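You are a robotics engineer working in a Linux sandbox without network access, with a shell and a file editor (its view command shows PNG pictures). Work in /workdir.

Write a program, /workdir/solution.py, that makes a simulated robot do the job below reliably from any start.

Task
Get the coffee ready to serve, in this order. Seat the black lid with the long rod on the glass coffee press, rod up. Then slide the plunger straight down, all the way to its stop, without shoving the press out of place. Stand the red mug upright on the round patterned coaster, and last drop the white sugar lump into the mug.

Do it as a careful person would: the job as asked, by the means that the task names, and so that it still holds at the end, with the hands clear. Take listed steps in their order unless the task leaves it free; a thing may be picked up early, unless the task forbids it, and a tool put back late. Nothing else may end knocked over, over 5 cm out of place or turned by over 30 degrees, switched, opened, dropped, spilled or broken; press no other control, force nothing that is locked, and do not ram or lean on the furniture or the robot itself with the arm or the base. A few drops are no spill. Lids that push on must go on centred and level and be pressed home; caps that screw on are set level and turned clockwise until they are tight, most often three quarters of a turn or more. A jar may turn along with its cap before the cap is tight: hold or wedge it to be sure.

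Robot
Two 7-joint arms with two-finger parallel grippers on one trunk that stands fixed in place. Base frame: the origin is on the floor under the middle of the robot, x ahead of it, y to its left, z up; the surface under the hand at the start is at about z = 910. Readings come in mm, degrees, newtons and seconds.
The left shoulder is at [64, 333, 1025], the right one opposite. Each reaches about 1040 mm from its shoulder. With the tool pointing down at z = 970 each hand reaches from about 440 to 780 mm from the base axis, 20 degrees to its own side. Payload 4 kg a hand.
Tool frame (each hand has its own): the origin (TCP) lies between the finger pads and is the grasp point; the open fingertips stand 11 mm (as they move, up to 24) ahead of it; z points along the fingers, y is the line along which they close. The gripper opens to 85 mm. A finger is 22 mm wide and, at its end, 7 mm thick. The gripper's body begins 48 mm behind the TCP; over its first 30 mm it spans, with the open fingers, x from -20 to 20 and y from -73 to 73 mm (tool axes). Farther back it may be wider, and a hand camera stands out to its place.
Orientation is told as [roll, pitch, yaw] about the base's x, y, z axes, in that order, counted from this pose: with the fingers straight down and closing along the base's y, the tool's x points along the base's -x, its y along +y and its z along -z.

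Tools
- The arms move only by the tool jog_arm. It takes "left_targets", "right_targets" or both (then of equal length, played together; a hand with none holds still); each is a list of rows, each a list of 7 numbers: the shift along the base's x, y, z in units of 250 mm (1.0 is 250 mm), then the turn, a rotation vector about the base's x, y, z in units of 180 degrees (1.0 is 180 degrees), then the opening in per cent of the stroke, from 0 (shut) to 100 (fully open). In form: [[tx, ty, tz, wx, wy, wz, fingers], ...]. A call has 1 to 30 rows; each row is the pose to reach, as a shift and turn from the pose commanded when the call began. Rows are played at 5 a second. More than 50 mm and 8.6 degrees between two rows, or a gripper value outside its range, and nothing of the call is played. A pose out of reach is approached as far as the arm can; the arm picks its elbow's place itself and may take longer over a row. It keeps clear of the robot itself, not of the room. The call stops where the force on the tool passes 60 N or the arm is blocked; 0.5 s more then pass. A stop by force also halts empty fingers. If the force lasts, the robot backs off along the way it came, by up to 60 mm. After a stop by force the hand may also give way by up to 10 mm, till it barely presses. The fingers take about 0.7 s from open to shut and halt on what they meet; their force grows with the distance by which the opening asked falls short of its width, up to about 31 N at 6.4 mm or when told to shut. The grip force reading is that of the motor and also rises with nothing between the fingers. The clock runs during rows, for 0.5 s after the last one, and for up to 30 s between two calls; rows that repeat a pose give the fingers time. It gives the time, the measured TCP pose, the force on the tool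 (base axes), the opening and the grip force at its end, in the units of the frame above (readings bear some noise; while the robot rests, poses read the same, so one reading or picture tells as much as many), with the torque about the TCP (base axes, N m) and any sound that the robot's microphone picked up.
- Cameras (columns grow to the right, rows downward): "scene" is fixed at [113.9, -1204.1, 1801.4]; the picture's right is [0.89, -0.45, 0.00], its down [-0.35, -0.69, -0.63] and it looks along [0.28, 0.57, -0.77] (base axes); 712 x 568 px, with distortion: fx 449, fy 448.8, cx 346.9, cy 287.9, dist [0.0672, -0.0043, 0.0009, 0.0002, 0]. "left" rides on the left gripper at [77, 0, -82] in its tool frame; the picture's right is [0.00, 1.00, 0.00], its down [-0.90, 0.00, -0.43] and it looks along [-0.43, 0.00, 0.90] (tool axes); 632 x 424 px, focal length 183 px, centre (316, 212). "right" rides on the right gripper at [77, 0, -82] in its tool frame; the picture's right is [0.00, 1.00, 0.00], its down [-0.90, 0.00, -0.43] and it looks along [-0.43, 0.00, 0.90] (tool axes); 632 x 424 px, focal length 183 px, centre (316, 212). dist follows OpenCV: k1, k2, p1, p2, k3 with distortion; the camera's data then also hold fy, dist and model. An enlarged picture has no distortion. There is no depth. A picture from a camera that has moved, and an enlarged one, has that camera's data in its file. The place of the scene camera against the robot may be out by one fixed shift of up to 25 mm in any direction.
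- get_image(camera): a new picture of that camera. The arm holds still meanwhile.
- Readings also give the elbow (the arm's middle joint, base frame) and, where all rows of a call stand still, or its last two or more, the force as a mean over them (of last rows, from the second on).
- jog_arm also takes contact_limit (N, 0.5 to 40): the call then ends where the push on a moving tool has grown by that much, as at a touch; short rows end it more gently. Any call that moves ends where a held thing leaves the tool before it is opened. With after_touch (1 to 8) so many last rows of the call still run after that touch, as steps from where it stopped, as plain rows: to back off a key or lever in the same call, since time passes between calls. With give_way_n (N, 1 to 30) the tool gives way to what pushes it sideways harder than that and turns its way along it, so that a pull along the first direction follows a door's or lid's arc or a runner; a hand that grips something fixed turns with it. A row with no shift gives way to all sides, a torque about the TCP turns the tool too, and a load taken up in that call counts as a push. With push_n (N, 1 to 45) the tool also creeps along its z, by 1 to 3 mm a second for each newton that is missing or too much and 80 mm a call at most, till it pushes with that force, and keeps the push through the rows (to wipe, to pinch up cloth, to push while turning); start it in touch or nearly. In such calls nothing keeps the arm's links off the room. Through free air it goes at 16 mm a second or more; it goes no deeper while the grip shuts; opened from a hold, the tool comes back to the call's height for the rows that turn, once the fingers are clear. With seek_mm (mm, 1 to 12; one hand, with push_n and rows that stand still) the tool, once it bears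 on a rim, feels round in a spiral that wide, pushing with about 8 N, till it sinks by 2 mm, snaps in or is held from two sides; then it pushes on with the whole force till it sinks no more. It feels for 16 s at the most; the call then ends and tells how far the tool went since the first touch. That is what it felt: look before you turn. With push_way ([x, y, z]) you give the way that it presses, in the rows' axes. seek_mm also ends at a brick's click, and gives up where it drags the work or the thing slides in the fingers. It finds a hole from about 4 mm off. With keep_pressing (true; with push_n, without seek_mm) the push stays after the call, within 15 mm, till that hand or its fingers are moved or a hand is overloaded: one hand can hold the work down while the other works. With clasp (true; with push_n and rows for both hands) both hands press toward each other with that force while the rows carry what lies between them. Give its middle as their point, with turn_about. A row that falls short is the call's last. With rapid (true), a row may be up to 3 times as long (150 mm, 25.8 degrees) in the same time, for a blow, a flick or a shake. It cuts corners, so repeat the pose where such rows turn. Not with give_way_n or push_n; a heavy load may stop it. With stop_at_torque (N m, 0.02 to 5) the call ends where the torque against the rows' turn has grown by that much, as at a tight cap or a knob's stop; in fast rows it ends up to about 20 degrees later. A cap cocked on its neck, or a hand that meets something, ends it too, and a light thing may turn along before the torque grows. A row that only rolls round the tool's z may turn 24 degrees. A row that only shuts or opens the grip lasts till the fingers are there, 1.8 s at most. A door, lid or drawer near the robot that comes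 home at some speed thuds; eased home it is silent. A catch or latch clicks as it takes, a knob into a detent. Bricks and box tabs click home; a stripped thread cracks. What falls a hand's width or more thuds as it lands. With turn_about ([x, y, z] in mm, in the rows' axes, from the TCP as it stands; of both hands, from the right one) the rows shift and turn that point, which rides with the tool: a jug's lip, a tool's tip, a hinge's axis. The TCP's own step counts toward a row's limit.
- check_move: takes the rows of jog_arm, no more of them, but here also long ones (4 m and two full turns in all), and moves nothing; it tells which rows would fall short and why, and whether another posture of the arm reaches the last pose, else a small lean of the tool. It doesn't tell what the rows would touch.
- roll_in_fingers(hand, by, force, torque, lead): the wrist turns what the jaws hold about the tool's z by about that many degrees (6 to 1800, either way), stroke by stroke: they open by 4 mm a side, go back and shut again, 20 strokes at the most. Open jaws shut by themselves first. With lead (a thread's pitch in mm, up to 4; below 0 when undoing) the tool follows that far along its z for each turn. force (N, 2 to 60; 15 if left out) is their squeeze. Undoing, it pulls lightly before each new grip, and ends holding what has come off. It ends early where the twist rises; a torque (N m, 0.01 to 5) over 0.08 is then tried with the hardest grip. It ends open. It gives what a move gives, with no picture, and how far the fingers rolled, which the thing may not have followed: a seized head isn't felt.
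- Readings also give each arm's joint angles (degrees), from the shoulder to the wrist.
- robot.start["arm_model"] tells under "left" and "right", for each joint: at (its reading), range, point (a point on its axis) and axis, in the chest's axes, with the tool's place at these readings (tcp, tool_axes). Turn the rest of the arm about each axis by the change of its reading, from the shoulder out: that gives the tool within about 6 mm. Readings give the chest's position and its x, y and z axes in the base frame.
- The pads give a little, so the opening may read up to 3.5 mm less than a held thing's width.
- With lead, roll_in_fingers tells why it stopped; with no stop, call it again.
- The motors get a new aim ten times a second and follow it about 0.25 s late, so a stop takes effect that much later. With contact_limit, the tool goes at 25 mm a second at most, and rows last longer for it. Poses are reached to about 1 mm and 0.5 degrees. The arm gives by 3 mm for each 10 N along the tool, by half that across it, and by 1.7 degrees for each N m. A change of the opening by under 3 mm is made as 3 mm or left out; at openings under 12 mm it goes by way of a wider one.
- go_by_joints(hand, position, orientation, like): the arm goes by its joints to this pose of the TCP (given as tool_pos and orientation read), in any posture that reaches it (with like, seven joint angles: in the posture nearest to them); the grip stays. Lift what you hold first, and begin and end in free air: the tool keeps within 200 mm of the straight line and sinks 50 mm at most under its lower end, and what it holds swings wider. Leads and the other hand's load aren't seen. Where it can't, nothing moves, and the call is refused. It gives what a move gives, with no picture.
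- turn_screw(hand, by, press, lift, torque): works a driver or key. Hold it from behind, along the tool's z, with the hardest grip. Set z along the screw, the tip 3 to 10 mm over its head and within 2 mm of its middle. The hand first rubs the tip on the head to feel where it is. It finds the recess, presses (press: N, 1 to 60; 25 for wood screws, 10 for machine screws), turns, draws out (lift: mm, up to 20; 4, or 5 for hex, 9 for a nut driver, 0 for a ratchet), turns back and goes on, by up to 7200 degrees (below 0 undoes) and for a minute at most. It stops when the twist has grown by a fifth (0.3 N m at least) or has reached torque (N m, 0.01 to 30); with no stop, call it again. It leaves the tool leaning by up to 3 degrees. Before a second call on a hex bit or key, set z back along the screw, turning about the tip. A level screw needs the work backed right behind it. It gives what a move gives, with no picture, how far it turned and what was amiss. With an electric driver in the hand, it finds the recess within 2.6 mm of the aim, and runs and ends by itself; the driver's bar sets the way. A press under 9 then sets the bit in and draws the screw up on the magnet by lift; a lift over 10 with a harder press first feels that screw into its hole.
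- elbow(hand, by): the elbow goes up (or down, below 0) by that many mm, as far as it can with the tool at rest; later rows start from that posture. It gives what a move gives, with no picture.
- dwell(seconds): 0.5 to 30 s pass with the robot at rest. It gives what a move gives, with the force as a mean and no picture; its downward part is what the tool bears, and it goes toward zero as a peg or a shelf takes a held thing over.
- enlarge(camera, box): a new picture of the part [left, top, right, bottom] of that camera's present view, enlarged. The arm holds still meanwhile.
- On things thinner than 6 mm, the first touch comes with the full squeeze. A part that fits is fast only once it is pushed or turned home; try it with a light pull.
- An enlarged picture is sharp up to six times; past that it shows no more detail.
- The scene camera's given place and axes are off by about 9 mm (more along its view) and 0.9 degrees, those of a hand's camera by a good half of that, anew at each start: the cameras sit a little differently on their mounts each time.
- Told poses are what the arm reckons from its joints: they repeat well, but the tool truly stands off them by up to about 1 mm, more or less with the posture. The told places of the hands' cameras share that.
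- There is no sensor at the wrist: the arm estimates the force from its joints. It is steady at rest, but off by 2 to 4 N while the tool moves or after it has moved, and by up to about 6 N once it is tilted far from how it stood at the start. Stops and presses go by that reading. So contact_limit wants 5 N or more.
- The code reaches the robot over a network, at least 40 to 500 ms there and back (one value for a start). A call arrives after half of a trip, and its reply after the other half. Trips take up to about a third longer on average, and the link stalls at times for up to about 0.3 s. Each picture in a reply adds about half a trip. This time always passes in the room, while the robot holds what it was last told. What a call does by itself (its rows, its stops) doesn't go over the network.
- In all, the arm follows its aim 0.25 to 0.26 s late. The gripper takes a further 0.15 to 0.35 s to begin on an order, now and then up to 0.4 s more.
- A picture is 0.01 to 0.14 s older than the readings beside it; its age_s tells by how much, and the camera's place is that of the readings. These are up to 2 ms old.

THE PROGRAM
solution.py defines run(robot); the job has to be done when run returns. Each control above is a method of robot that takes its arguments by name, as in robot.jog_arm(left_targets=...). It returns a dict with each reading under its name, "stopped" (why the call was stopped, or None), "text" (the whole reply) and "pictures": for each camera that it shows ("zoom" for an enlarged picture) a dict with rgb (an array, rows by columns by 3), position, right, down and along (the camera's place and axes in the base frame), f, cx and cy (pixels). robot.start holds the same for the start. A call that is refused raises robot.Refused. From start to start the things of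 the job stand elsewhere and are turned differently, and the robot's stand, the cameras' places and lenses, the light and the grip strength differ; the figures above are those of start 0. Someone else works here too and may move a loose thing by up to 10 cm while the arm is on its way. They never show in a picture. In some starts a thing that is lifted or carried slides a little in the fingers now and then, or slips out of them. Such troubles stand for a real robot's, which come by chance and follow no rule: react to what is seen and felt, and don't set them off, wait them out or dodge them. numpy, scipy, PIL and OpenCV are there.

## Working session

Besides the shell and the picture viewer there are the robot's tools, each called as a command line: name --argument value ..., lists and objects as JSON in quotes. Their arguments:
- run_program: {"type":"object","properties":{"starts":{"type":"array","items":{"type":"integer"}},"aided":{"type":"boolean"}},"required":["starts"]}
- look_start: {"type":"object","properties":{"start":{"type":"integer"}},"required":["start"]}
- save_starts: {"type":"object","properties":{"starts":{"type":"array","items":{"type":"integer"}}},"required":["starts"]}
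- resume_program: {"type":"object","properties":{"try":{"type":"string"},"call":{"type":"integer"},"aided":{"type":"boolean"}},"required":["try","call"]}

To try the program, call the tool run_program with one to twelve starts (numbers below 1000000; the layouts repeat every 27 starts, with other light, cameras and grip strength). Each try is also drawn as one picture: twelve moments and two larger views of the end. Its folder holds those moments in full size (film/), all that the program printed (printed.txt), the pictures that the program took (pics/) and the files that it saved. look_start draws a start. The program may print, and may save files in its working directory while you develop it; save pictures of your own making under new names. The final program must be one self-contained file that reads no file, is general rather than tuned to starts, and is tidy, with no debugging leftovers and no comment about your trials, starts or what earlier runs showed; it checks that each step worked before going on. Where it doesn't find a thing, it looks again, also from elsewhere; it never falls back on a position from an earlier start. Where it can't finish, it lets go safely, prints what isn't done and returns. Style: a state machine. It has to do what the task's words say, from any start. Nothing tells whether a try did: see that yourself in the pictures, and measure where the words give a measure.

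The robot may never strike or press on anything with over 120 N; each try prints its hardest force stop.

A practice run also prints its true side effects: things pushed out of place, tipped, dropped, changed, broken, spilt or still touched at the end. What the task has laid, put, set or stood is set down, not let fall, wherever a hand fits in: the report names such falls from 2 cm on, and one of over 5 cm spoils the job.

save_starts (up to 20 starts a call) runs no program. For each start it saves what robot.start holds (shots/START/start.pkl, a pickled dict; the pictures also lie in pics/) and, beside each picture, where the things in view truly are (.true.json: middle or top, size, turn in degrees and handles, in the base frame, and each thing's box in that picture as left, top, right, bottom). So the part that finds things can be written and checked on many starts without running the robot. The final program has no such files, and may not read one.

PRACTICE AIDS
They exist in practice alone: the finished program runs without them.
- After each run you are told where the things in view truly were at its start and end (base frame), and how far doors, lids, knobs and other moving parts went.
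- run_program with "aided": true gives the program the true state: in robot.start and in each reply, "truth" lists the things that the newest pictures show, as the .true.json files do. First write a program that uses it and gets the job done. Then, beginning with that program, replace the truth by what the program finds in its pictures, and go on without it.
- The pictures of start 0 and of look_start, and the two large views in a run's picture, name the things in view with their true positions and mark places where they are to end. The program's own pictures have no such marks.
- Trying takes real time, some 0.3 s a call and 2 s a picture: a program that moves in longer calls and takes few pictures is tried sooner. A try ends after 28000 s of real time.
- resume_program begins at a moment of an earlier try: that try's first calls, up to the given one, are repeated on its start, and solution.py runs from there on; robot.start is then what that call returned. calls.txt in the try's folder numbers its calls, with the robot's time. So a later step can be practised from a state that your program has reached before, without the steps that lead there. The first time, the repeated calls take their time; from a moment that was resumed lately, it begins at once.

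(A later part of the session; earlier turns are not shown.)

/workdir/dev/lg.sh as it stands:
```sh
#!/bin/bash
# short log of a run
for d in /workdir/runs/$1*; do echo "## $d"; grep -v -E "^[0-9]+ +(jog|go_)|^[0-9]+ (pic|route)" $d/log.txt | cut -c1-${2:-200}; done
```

run_program --starts '[2,24]' --aided true

```text
start 2: the program ran to its end; ended at 257 s after 147 calls; force stops 0; side effects: cafetiere plunger is still touched; picture: runs/013_start2/film.png
truly, at the start (base frame, mm): cafetiere lid middle [373.0, -305.0, 930.0], turned 170.0 degrees; cafetiere middle [527.0, -271.0, 992.0], turned 60.0 degrees; cafetiere plunger middle [373.0, -305.0, 1002.0], slid to 0.5 (shut 0.0, open 130.0); mug middle [558.0, -694.0, 955.0], turned 168.0 degrees; coaster middle [519.0, -911.0, 913.0], turned 59.0 degrees; sugar lump middle [404.0, -719.0, 916.0], turned 62.0 degrees; pepper mill head middle [638.0, -242.0, 1144.0], turned to 0.0 degrees (shut 0.0, open 360.0); radio volume knob middle [736.0, -201.0, 1206.0], turned to 0.0 degrees (shut 0.0, open 140.0); spice jar middle [600.0, -193.0, 952.0], turned -90.0 degrees; vinegar bottle middle [600.0, -502.0, 1042.0], turned -90.0 degrees; pepper mill middle [638.0, -242.0, 1012.0], turned -90.0 degrees; oil bottle middle [600.0, -427.0, 1005.0], turned -90.0 degrees; radio tuning knob middle [736.0, -263.0, 1206.0], turned to 0.0 degrees (shut 0.0, open 180.0); radio middle [780.0, -232.0, 1235.0], turned -90.0 degrees; spice jar middle [630.0, -362.0, 975.0], turned -90.0 degrees; recipe tin lid middle [785.0, -257.0, 1098.0], turned -90.0 degrees
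truly, at the end (base frame, mm): cafetiere lid middle [515.0, -292.0, 1085.0], turned -170.0 degrees; cafetiere middle [527.0, -271.0, 992.0], turned 60.0 degrees; cafetiere plunger middle [513.0, -293.0, 1155.0], slid to 2.1 (shut 0.0, open 130.0); mug middle [558.0, -694.0, 955.0], turned 168.0 degrees; coaster middle [519.0, -911.0, 913.0], turned 59.0 degrees; sugar lump middle [404.0, -719.0, 916.0], turned 62.0 degrees; pepper mill head middle [638.0, -242.0, 1144.0], turned to 0.0 degrees (shut 0.0, open 360.0); radio tuning knob middle [736.0, -263.0, 1206.0], turned to 0.0 degrees (shut 0.0, open 180.0); pepper mill middle [638.0, -242.0, 1012.0], turned -90.0 degrees; radio volume knob middle [736.0, -201.0, 1206.0], turned to 0.0 degrees (shut 0.0, open 140.0); spice jar middle [630.0, -362.0, 975.0], turned -90.0 degrees; oil bottle middle [600.0, -427.0, 1005.0], turned -90.0 degrees; spice jar middle [600.0, -193.0, 952.0], turned -90.0 degrees; radio middle [780.0, -232.0, 1235.0], turned -90.0 degrees; vinegar bottle middle [600.0, -502.0, 1042.0], turned -90.0 degrees; recipe tin lid middle [785.0, -257.0, 1098.0], turned -90.0 degrees
truly, parts that move: cafetiere plunger slides from 0 (shut) to 130 (open) mm: 0.5 at the start, 0.4 to 2.1 on the way, 2.1 at the end; pepper mill head turns from 0 (shut) to 360 (open) degrees: 0 at the start, 0 to 0 on the way, 0 at the end; radio volume knob turns from 0 (shut) to 140 (open) degrees: 0 at the start, 0 to 0 on the way, 0 at the end; radio tuning knob turns from 0 (shut) to 180 (open) degrees: 0 at the start, 0 to 0 on the way, 0 at the end; pan drawer slides from 0 (shut) to 400 (open) mm: 0 at the start, 0 to 0 on the way, 0 at the end
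Done

start 24: the program ran to its end; ended at 252 s after 155 calls; force stops 0; side effects: cafetiere plunger is still touched; picture: runs/013_start24/film.png
truly, at the start (base frame, mm): cafetiere lid middle [758.0, 283.0, 930.0], turned 163.0 degrees; cafetiere middle [321.0, 477.0, 992.0], turned 150.0 degrees; cafetiere plunger middle [758.0, 283.0, 1002.0], slid to 0.5 (shut 0.0, open 130.0); mug middle [522.0, 350.0, 955.0], turned -126.0 degrees; coaster middle [1027.0, 357.0, 913.0], turned 129.0 degrees; sugar lump middle [830.0, 422.0, 916.0], turned 66.0 degrees; pepper mill head middle [292.0, 588.0, 1144.0], turned to 0.0 degrees (shut 0.0, open 360.0); radio tuning knob middle [313.0, 686.0, 1206.0], turned to 0.0 degrees (shut 0.0, open 180.0); pepper mill middle [292.0, 588.0, 1012.0], turned 0.0 degrees; radio volume knob middle [251.0, 686.0, 1206.0], turned to 0.0 degrees (shut 0.0, open 140.0); spice jar middle [243.0, 550.0, 952.0], turned 0.0 degrees; oil bottle middle [477.0, 550.0, 1005.0], turned 0.0 degrees; spice jar middle [412.0, 580.0, 975.0], turned 0.0 degrees; vinegar bottle middle [552.0, 550.0, 1042.0], turned 0.0 degrees; radio middle [282.0, 730.0, 1235.0], turned 0.0 degrees; recipe tin lid middle [307.0, 735.0, 1098.0], turned 0.0 degrees
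truly, at the end (base frame, mm): cafetiere lid middle [341.0, 466.0, 1083.0], turned -93.0 degrees; cafetiere middle [321.0, 477.0, 992.0], turned 150.0 degrees; cafetiere plunger middle [341.0, 466.0, 1129.0], slid to 26.7 (shut 0.0, open 130.0); mug middle [522.0, 350.0, 955.0], turned -126.0 degrees; coaster middle [1027.0, 357.0, 913.0], turned 129.0 degrees; sugar lump middle [830.0, 422.0, 916.0], turned 66.0 degrees; pepper mill head middle [292.0, 588.0, 1144.0], turned to 0.0 degrees (shut 0.0, open 360.0); pepper mill middle [292.0, 588.0, 1012.0], turned 0.0 degrees; radio tuning knob middle [313.0, 686.0, 1206.0], turned to 0.0 degrees (shut 0.0, open 180.0); spice jar middle [412.0, 580.0, 975.0], turned 0.0 degrees; oil bottle middle [477.0, 550.0, 1005.0], turned 0.0 degrees; radio volume knob middle [251.0, 686.0, 1206.0], turned to 0.0 degrees (shut 0.0, open 140.0); spice jar middle [243.0, 550.0, 952.0], turned 0.0 degrees; vinegar bottle middle [552.0, 550.0, 1042.0], turned 0.0 degrees; radio middle [282.0, 730.0, 1235.0], turned 0.0 degrees; recipe tin lid middle [307.0, 735.0, 1098.0], turned 0.0 degrees
truly, parts that move: cafetiere plunger slides from 0 (shut) to 130 (open) mm: 0.5 at the start, 0 to 26.7 on the way, 26.7 at the end; pepper mill head turns from 0 (shut) to 360 (open) degrees: 0 at the start, 0 to 0 on the way, 0 at the end; radio tuning knob turns from 0 (shut) to 180 (open) degrees: 0 at the start, 0 to 0 on the way, 0 at the end; radio volume knob turns from 0 (shut) to 140 (open) degrees: 0 at the start, 0 to 0 on the way, 0 at the end; pan drawer slides from 0 (shut) to 400 (open) mm: 0 at the start, 0 to 0 on the way, 0 at the end; narrow drawer slides from 0 (shut) to 400 (open) mm: 0 at the start, 0 to 0 on the way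, 0 at the end
Done
```

```bash
cd /workdir && for d in runs/013*; do echo $d; cat $d/exp.txt | sed 's/\.0\b//g'; done; dev/lg.sh 013 | grep -v -E "brim|leads|=="; grep -A1 -B3 "== seat" runs/013*/log.txt | cut -c1-160
```

```text
runs/013_start2
0 0 True True L+s 0.9 lid [515, -292, 1088] 1 press [527, -271, 992] slid 0.5 F [ 0.2 -1.4 -1.3]
0 0 True True L+s 0.9 lid [515, -292, 1088] 1 press [527, -271, 992] slid 0.4 F [-0.2  0.  -2.3]
0.8 0 False True L+s 0.8 lid [517, -292, 1094] 2 press [528, -271, 993] slid 0.5 F [-0.3 -0.4  6.5]
-0.8 0 False True L+s 0.9 lid [508, -296, 1095] 2 press [527, -271, 992] slid 1.5 F [-1.   0.6  7.3]
0 0.8 False True L+s 2.3 lid [515, -291, 1093] 3 press [527, -271, 993] slid 1.7 F [-0.4 -1.7  5.5]
0 -0.8 True True L+s 2 lid [515, -293, 1088] 2 press [527, -271, 992] slid 1.7 F [-1.   0.3 -1.3]
1.5 0 False True L+s 2 lid [516, -292, 1093] 3 press [527, -271, 992] slid 1.7 F [-0.4  0.4  6.3]
-1.5 0 True True L+s 2 lid [514, -293, 1088] 2 press [527, -271, 992] slid 1.7 F [-0.2  0.  -2.2]
0 1.5 True True L+s 2 lid [514, -291, 1088] 2 press [527, -271, 992] slid 1.7 F [ 0.   0.  -1.3]
0 -1.5 True True L+s 2 lid [514, -293, 1088] 2 press [527, -271, 992] slid 1.7 F [-0.2  1.2 -0.8]
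0 0 True True L+s 2.1 lid [515, -292, 1088] 2 press [527, -271, 992] slid 1.7 F [-1.1  1.3 -1.4]
runs/013_start24
0 0 True True L+s -1.1 lid [341, 465, 1088] 0 press [321, 477, 992] slid 0.4 F [ 1.1 -0.3 -1. ]
0 0 True True L+s -1 lid [341, 465, 1088] 0 press [321, 477, 992] slid 0.3 F [-0.8  0.3 -0.3]
0.8 0 True True L+s -0.9 lid [341, 466, 1088] 0 press [321, 477, 992] slid 0.3 F [0.9 1.1 0.3]
-0.8 0 True True L+s -1.1 lid [343, 465, 1088] 1 press [321, 477, 992] slid 0.2 F [-0.4  0.2 -0.8]
0 0.8 True True L+s -1 lid [341, 464, 1088] 0 press [321, 477, 993] slid 0.1 F [ 1.3  0.9 -0.8]
0 -0.8 True True L+s -1 lid [343, 466, 1088] 1 press [321, 477, 992] slid 0.1 F [-0.2 -1.5 -1.1]
1.5 0 False True L+s -0.9 lid [342, 467, 1095] 1 press [321, 477, 992] slid 5.2 F [2.  0.1 3.2]
-1.5 0 False True L+s -1 lid [341, 464, 1095] 0 press [321, 477, 992] slid 11.1 F [1.2 0.7 4. ]
0 1.5 False True L+s -1 lid [341, 464, 1095] 0 press [321, 477, 992] slid 17.1 F [0.  1.1 4.2]
0 -1.5 False True L+s -1.1 lid [343, 466, 1095] 1 press [321, 477, 992] slid 22.6 F [-0.9  0.8  3.9]
0 0 True True L+s -1.2 lid [341, 465, 1088] 1 press [321, 477, 992] slid 22.6 F [ 0.2  0.8 -0.8]
## /workdir/runs/013_start2
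55 measure lid True [ 373.5 -305.3  910. ] err [ 0.5 -0.3]
65 measure press True [ 515.4 -292.6  910. ] err [ 0.7 -0.4]
74 measure press True [ 515.2 -292.2  910. ] err [0.4 0. ]
81 measure lid True [ 373.4 -305.3  910. ] err [ 0.4 -0.3]
257 cpu 9.879962077
## /workdir/runs/013_start24
55 measure lid True [758.9 283.6 910. ] err [0.9 0.6]
66 measure press True [342.1 465.6 910. ] err [-0.1  0.9]
71 measure press True [341.5 465.6 910. ] err [-0.7  0.8]
85 measure lid True [758.7 283.6 910. ] err [0.7 0.6]
252 cpu 9.721545808
runs/013_start2/log.txt-90     jog [ 372.9 -305.1 1033.7] F [-0.  0. -1.] w 85.2 q [  5 -21   1 136  -1  30   2]  
runs/013_start2/log.txt-93     jog [ 372.9 -305.1 1033.6] F [-0.  0. -1.] w 4.8 q [  5 -21   1 136  -1  30   2]  
runs/013_start2/log.txt-95     jog [ 373.6 -305.4 1062.8] F [-2. -0. -2.] w 4.8 q [  5 -23   1 131  -1  37   2]  
runs/013_start2/log.txt:95 == seat_lid
runs/013_start2/log.txt-95 route [ 373.6 -305.4 1062.8    5.1   35. ] [ 389.  -303.9 1221.2   17.1   35. ] [ 403.2 -302.6 1221.2   19.1   35. ] [ 515.4 -292.6 1
--
runs/013_start24/log.txt-95     jog [ 759.1  283.6 1032.8] F [-1. -2.  0.] w 85.3 q [ 2 32 -3 75  2 38 -1]  
runs/013_start24/log.txt-98     jog [ 759.1  283.6 1033.1] F [-1. -2.  0.] w 4.8 q [ 2 32 -3 75  2 38 -1]  
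runs/013_start24/log.txt-100     jog [ 758.2  283.6 1063.4] F [-1. -2. -1.] w 4.8 q [ 2 31 -2 72  2 42 -1]  
runs/013_start24/log.txt:100 == seat_lid
runs/013_start24/log.txt-100 route [ 758.2  283.6 1063.4   -4.    35. ] [ 508.6  392.8 1281.2   58.7   35. ] [ 466.9  411.  1281.2   69.1   35. ] [ 342.1  465.6
```

```bash
cd /workdir && ls && wc -l src/*.py dev/*.py
```

```text
dev
pics
runs
shots
solution.py
src
start0
view
   81 src/p1.py
  176 src/p2.py
  172 src/p3.py
  267 src/p4.py
  544 src/p5.py
   12 dev/ba.py
   69 dev/base.py
   20 dev/e1.py
   29 dev/e2.py
   58 dev/e3.py
   40 dev/e4.py
    4 dev/ed.py
   23 dev/exp_seat.py
   29 dev/fing.py
   50 dev/fing2.py
   95 dev/geo.py
   52 dev/harness.py
   18 dev/k1.py
   47 dev/lib.py
   16 dev/mont.py
   43 dev/sfm.py
   28 dev/sim_ik.py
   13 dev/t1.py
   15 dev/tab.py
   16 dev/v2.py
   12 dev/v3.py
 1929 total
```

```bash
cd /workdir && cat src/p1.py src/p2.py
```

```text
"""Get the coffee ready: lid on the press, plunger down, mug on the coaster, sugar in the mug.

Lengths are in mm, angles in degrees and forces in N, in the robot's base frame.
"""
from collections import namedtuple
from itertools import product

import cv2
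import numpy as np
from scipy import ndimage
from scipy.optimize import least_squares
from scipy.spatial.transform import Rotation

UP = np.array([0.0, 0.0, 1.0])
COUNTER = 910.0

# Sizes of the things. Heights count from each thing's own base.
LID_RADIUS, LID_BRIM, LID_SKIRT = 50.0, 17.5, 12.0
ROD_WIDTH, KNOB_MIDDLE, KNOB_TOP, PLUNGER_TRAVEL = 5.0, 179.0, 187.0, 130.0
PRESS_HEIGHT, BAND_RADIUS, BAND_TOP = 165.0, 47.9, 125.5
MUG_RADIUS, MUG_BORE, MUG_HEIGHT, HANDLE_REACH = 40.0, 36.4, 90.0, 79.0
COASTER_RADIUS, COASTER_HEIGHT = 46.0, 6.0
SUGAR_WIDTH, SUGAR_HEIGHT = 16.0, 12.0

# The arm and the gripper.
UPPER_ARM, FOREARM, HAND = 420.8, 314.3, 309.5
STROKE = 85.0


# ------------------------------------------------------------------ geometry

def unit(angle):
    """Level unit vectors for the given bearings."""
    a = np.radians(angle)
    return np.stack([np.cos(a), np.sin(a), np.zeros_like(a)], -1)


def bearing(vector):
    return np.degrees(np.arctan2(vector[..., 1], vector[..., 0]))


def wrap(angle, period=360.0):
    return (angle + period / 2) % period - period / 2


def at_height(point, z):
    return np.array([point[0], point[1], z], float)


def apart(a, b):
    """Level distance between two places."""
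    return float(np.hypot(a[0] - b[0], a[1] - b[1]))


def turn(rotation_vector):
    return Rotation.from_rotvec(rotation_vector, degrees=True).as_matrix()


def tool_axes(heading, tilt):
    """Fingers leaning from straight down toward `heading`, jaws level, camera on top."""
    tilt = np.radians(tilt)[..., None]
    x = unit(heading) * np.cos(tilt) + UP * np.sin(tilt)
    z = unit(heading) * np.sin(tilt) - UP * np.cos(tilt)
    return np.stack([x, np.cross(z, x), z], -1)


def pose_of(place, heading, tilt):
    """A pose is [x, y, z, heading, tilt] of the tool."""
    return np.array([*place, heading, tilt], float)


def raised(pose, by):
    return pose + np.array([0, 0, by, 0, 0])


FINGERS_DOWN = tool_axes(180.0, 0.0)


class Setback(Exception):
    """A step did not work out; the message tells what was seen or felt."""


# ------------------------------------------------------------------ pictures

def sample(image, uv):
    """Image values at pixel coordinates; NaN outside the picture."""
    uv = np.float32(uv - 0.5)
    return cv2.remap(image, uv[..., 0], uv[..., 1], cv2.INTER_LINEAR,
                     borderMode=cv2.BORDER_CONSTANT, borderValue=(np.nan,) * 3)


def rising_edges(image, uv, normals, reach):
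    """The steepest rise within `reach` pixels along each normal: its place and its size."""
    steps = np.arange(-reach - 1.5, reach + 1.51, 0.5)
    profile = sample(image, uv[:, None] + steps[:, None] * normals[:, None])
    rise = np.nan_to_num(profile[:, 4:] - profile[:, :-4])
    rows, best = np.arange(len(uv)), rise[:, 1:-1].argmax(1) + 1
    before, peak, after = rise[rows, best - 1], rise[rows, best], rise[rows, best + 1]
    shift = np.clip(0.5 * (before - after) / np.minimum(before - 2 * peak + after, -1e-6), -1, 1)
    return uv + (steps[best + 2] + 0.5 * shift)[:, None] * normals, peak


def ramp(value, low, high):
    return np.clip((value - low) / (high - low), 0, 1)


class Mount:
    """Where the hand camera sits on the gripper, measured from the gripper's own outline."""

    ORIGIN = np.array([77.0, 0.0, -81.5])
    AXES = turn([0, -25.5, 0]) @ np.array([[0.0, -1, 0], [1, 0, 0], [0, 0, 1]])
    # Straight edges of one half of the open gripper, in the tool frame.
    EDGES = np.array([[[11.81, -72.66, -54.53], [12.34, -73.67, -42.06]],
                      [[10.10, -48.52, 9.43], [10.04, -43.53, 9.19]],
                      [[7.50, -42.52, 10.57], [-8.50, -42.64, 10.45]],
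                      [[-11.17, -43.10, 5.30], [-11.37, -43.13, -22.70]],
                      [[9.76, -13.03, -48.02], [9.58, -7.93, -47.97]],
                      [[9.85, -5.19, -48.83], [9.95, -0.17, -50.17]]])

    def __init__(self):
        self.offset = np.zeros(6)
        self.brightest = 0.0
        self.quality = 0.0

    def pose(self, offset=None):
        offset = self.offset if offset is None else offset
        return self.ORIGIN + offset[:3], self.AXES @ turn(offset[3:])

    def project(self, picture, points, offset=None):
        origin, axes = self.pose(offset)
        local = (points - origin) @ axes
        return [picture["cx"], picture["cy"]] + picture["f"] * local[..., :2] / local[..., 2:]

    def calibrate(self, picture):
        """Refit with one more picture of the open gripper. The dark fingers stay where they
        are while the background changes, so the brightest of all pictures shows them best."""
        self.brightest = np.maximum(self.brightest, np.float32(picture["rgb"]).mean(2) / 255)
        ends = np.concatenate([self.EDGES, self.EDGES[:, ::-1] * [1, -1, 1]])
        points = np.linspace(ends[:, 0], ends[:, 1], 8, axis=1)

        def outline(offset):
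            uv = self.project(picture, points, offset)
            along = uv[:, -1] - uv[:, 0]
            normals = along[:, ::-1] * [1, -1] / np.linalg.norm(along, axis=1, keepdims=True)
            return uv.reshape(-1, 2), np.repeat(normals, 8, 0)

        def misfit(offset):
            uv, normals = outline(offset)
            gaps = ((found - uv) * normals).sum(1) * (rise > 0.06)
            return np.r_[gaps / 0.3, offset[:3] / 5, offset[3:] / 0.5]

        shifts = np.array(list(product(np.arange(-15, 15.1, 1.25), repeat=3)))
        uv = self.project(picture, points.reshape(-1, 3) - shifts[:, None], np.zeros(6))
        step = 2.5 * outline(np.zeros(6))[1]
        contrast = sample(self.brightest, uv + step) - sample(self.brightest, uv - step)
        best = np.nan_to_num(contrast).clip(-0.2, 0.2).sum(1).argmax()
        self.offset = np.r_[shifts[best], 0, 0, 0]
        for reach in (5, 3, 2, 1.5):
            found, rise = rising_edges(self.brightest, *outline(self.offset), reach)
            fit = least_squares(misfit, self.offset, loss="cauchy", f_scale=reach)
            self.offset = fit.x
        self.quality = np.mean((rise > 0.06) & (np.abs(fit.fun[:-6]) < 2))
        if self.quality < 0.5:
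            self.offset = np.zeros(6)

    def hidden(self, picture, opening):
        """Mask of the pixels that the gripper covers."""
        half = np.array([[14, -73, -66], [14, -75, -35], [14, -56, -24], [11, -52, 11],
                         [11, -42, 11], [-11, -42, 11], [-11, -42, -26], [-13, -33, -42],
                         [10, -15, -47]], float)
        half[1:8] += np.array([0, 0.5, 0.15]) * (STROKE - opening)
        uv = self.project(picture, np.concatenate([half, half[::-1] * [1, -1, 1]]))
        mask = np.zeros(picture["rgb"].shape[:2], np.uint8)
        cv2.fillPoly(mask, [np.int32(np.concatenate([uv, uv[[-1, 0]] + [0, 2000]]))], 1)
        return cv2.dilate(mask, np.ones((7, 7), np.uint8)) > 0


class View:
    """One picture with its camera's pose, colours balanced on the white counter."""

    def __init__(self, picture, mount=None, tool=None, opening=STROKE):
        self.picture, self.mount, self.tool = picture, mount, tool
        self.f, self.centre = picture["f"], np.array([picture["cx"], picture["cy"]])
        rgb = np.float32(picture["rgb"]) / 255
        if np.any(picture.get("dist", 0)):
            lens = np.array([[self.f, 0, self.centre[0]], [0, self.f, self.centre[1]], [0, 0, 1]])
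            given = lens.copy()
            given[1, 1] = picture.get("fy", self.f)
            rgb = cv2.undistort(rgb, given, np.array(picture["dist"], float), None, lens)
        self.covered = mount.hidden(picture, opening) if mount else np.zeros(rgb.shape[:2], bool)

        soft = cv2.GaussianBlur(rgb, (0, 0), 1.2)
        grey = soft.mean(2)
        slope = np.hypot(*np.gradient(grey)) / (grey + 0.05)
        plain = (cv2.blur(slope, (9, 9)) < 0.015) & (soft.min(2) > 0.6 * soft.max(2))
        plain &= grey > 0.6 * np.percentile(grey, 97)
        white = np.median(soft[plain] if plain.any() else soft.reshape(-1, 3), 0)
        r, g, b = np.moveaxis(rgb / white, 2, 0)
        self.light = (r + g + b) / 3
        self.red = (r - g) / (r + 0.1)
        self.yellow = (g - b) / (r + 0.1)

        glare = soft.min(2) > 0.8
        soft /= white
        bare = (soft.mean(2) > 0.45) & (glare | (soft.min(2) > 0.8 * soft.max(2))) & (slope < 0.07)
        bare = cv2.morphologyEx(np.uint8(bare & ~self.covered), cv2.MORPH_OPEN, np.ones((5, 5)))
        labels = ndimage.label(bare)[0]
        areas = np.bincount(labels.ravel(), plain.ravel()) * (np.arange(labels.max() + 1) > 0)
        self.bare = np.float32(areas[labels] > 0.15 * areas.max())

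    def pose(self):
        if self.mount is None:
            axes = np.column_stack([self.picture[k] for k in ("right", "down", "along")])
            return np.array(self.picture["position"], float), axes
        (place, axes), (origin, camera) = self.tool, self.mount.pose()
        return place + axes @ origin, axes @ camera

    def project(self, points):
        origin, axes = self.pose()
        local = (points - origin) @ axes
        return self.centre + self.f * local[..., :2] / np.maximum(local[..., 2:], 1e-2)

    def on_plane(self, uv, z):
        origin, axes = self.pose()
        rays = np.insert((uv - self.centre) / self.f, 2, 1.0, -1) @ axes.T
        return origin + rays * (z - origin[2]) / rays[..., 2:]

    def plan(self, image, grid, z):
        """An image as it lies on the level plane z, over a grid; NaN where it is not seen."""
        seen = np.where(self.covered, np.nan, image).astype(np.float32)
        return sample(seen, self.project(grid.points(z)))


class Grid:
    """Square cells around a place; the first index runs along x, the second along y."""

    def __init__(self, middle, half, cell):
        self.cell = cell
        self.corner = np.array(middle[:2], float) - half
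        steps = np.arange(0, 2 * half + cell / 2, cell)
        self.xy = self.corner + np.stack(np.meshgrid(steps, steps, indexing="ij"), -1)

    def points(self, z):
        return np.insert(self.xy, 2, z, -1)

    def distance(self, place):
        return np.linalg.norm(self.xy - place[:2], axis=-1)

    def ring_mean(self, plan, inner, outer):
        """Mean of a plan over a ring around each cell; NaN where most of the ring is unseen."""
        radius = Grid((0, 0), np.ceil(outer / self.cell) * self.cell, self.cell).distance([0, 0])
        kernel = np.float32((radius >= inner) & (radius <= outer))
        total, share = (cv2.filter2D(np.float32(layer), -1, kernel / kernel.sum(),
                                     borderType=cv2.BORDER_CONSTANT)
                        for layer in (np.nan_to_num(plan), np.isfinite(plan)))
        return np.where(share > 0.55, total / np.maximum(share, 0.1), np.nan)
```

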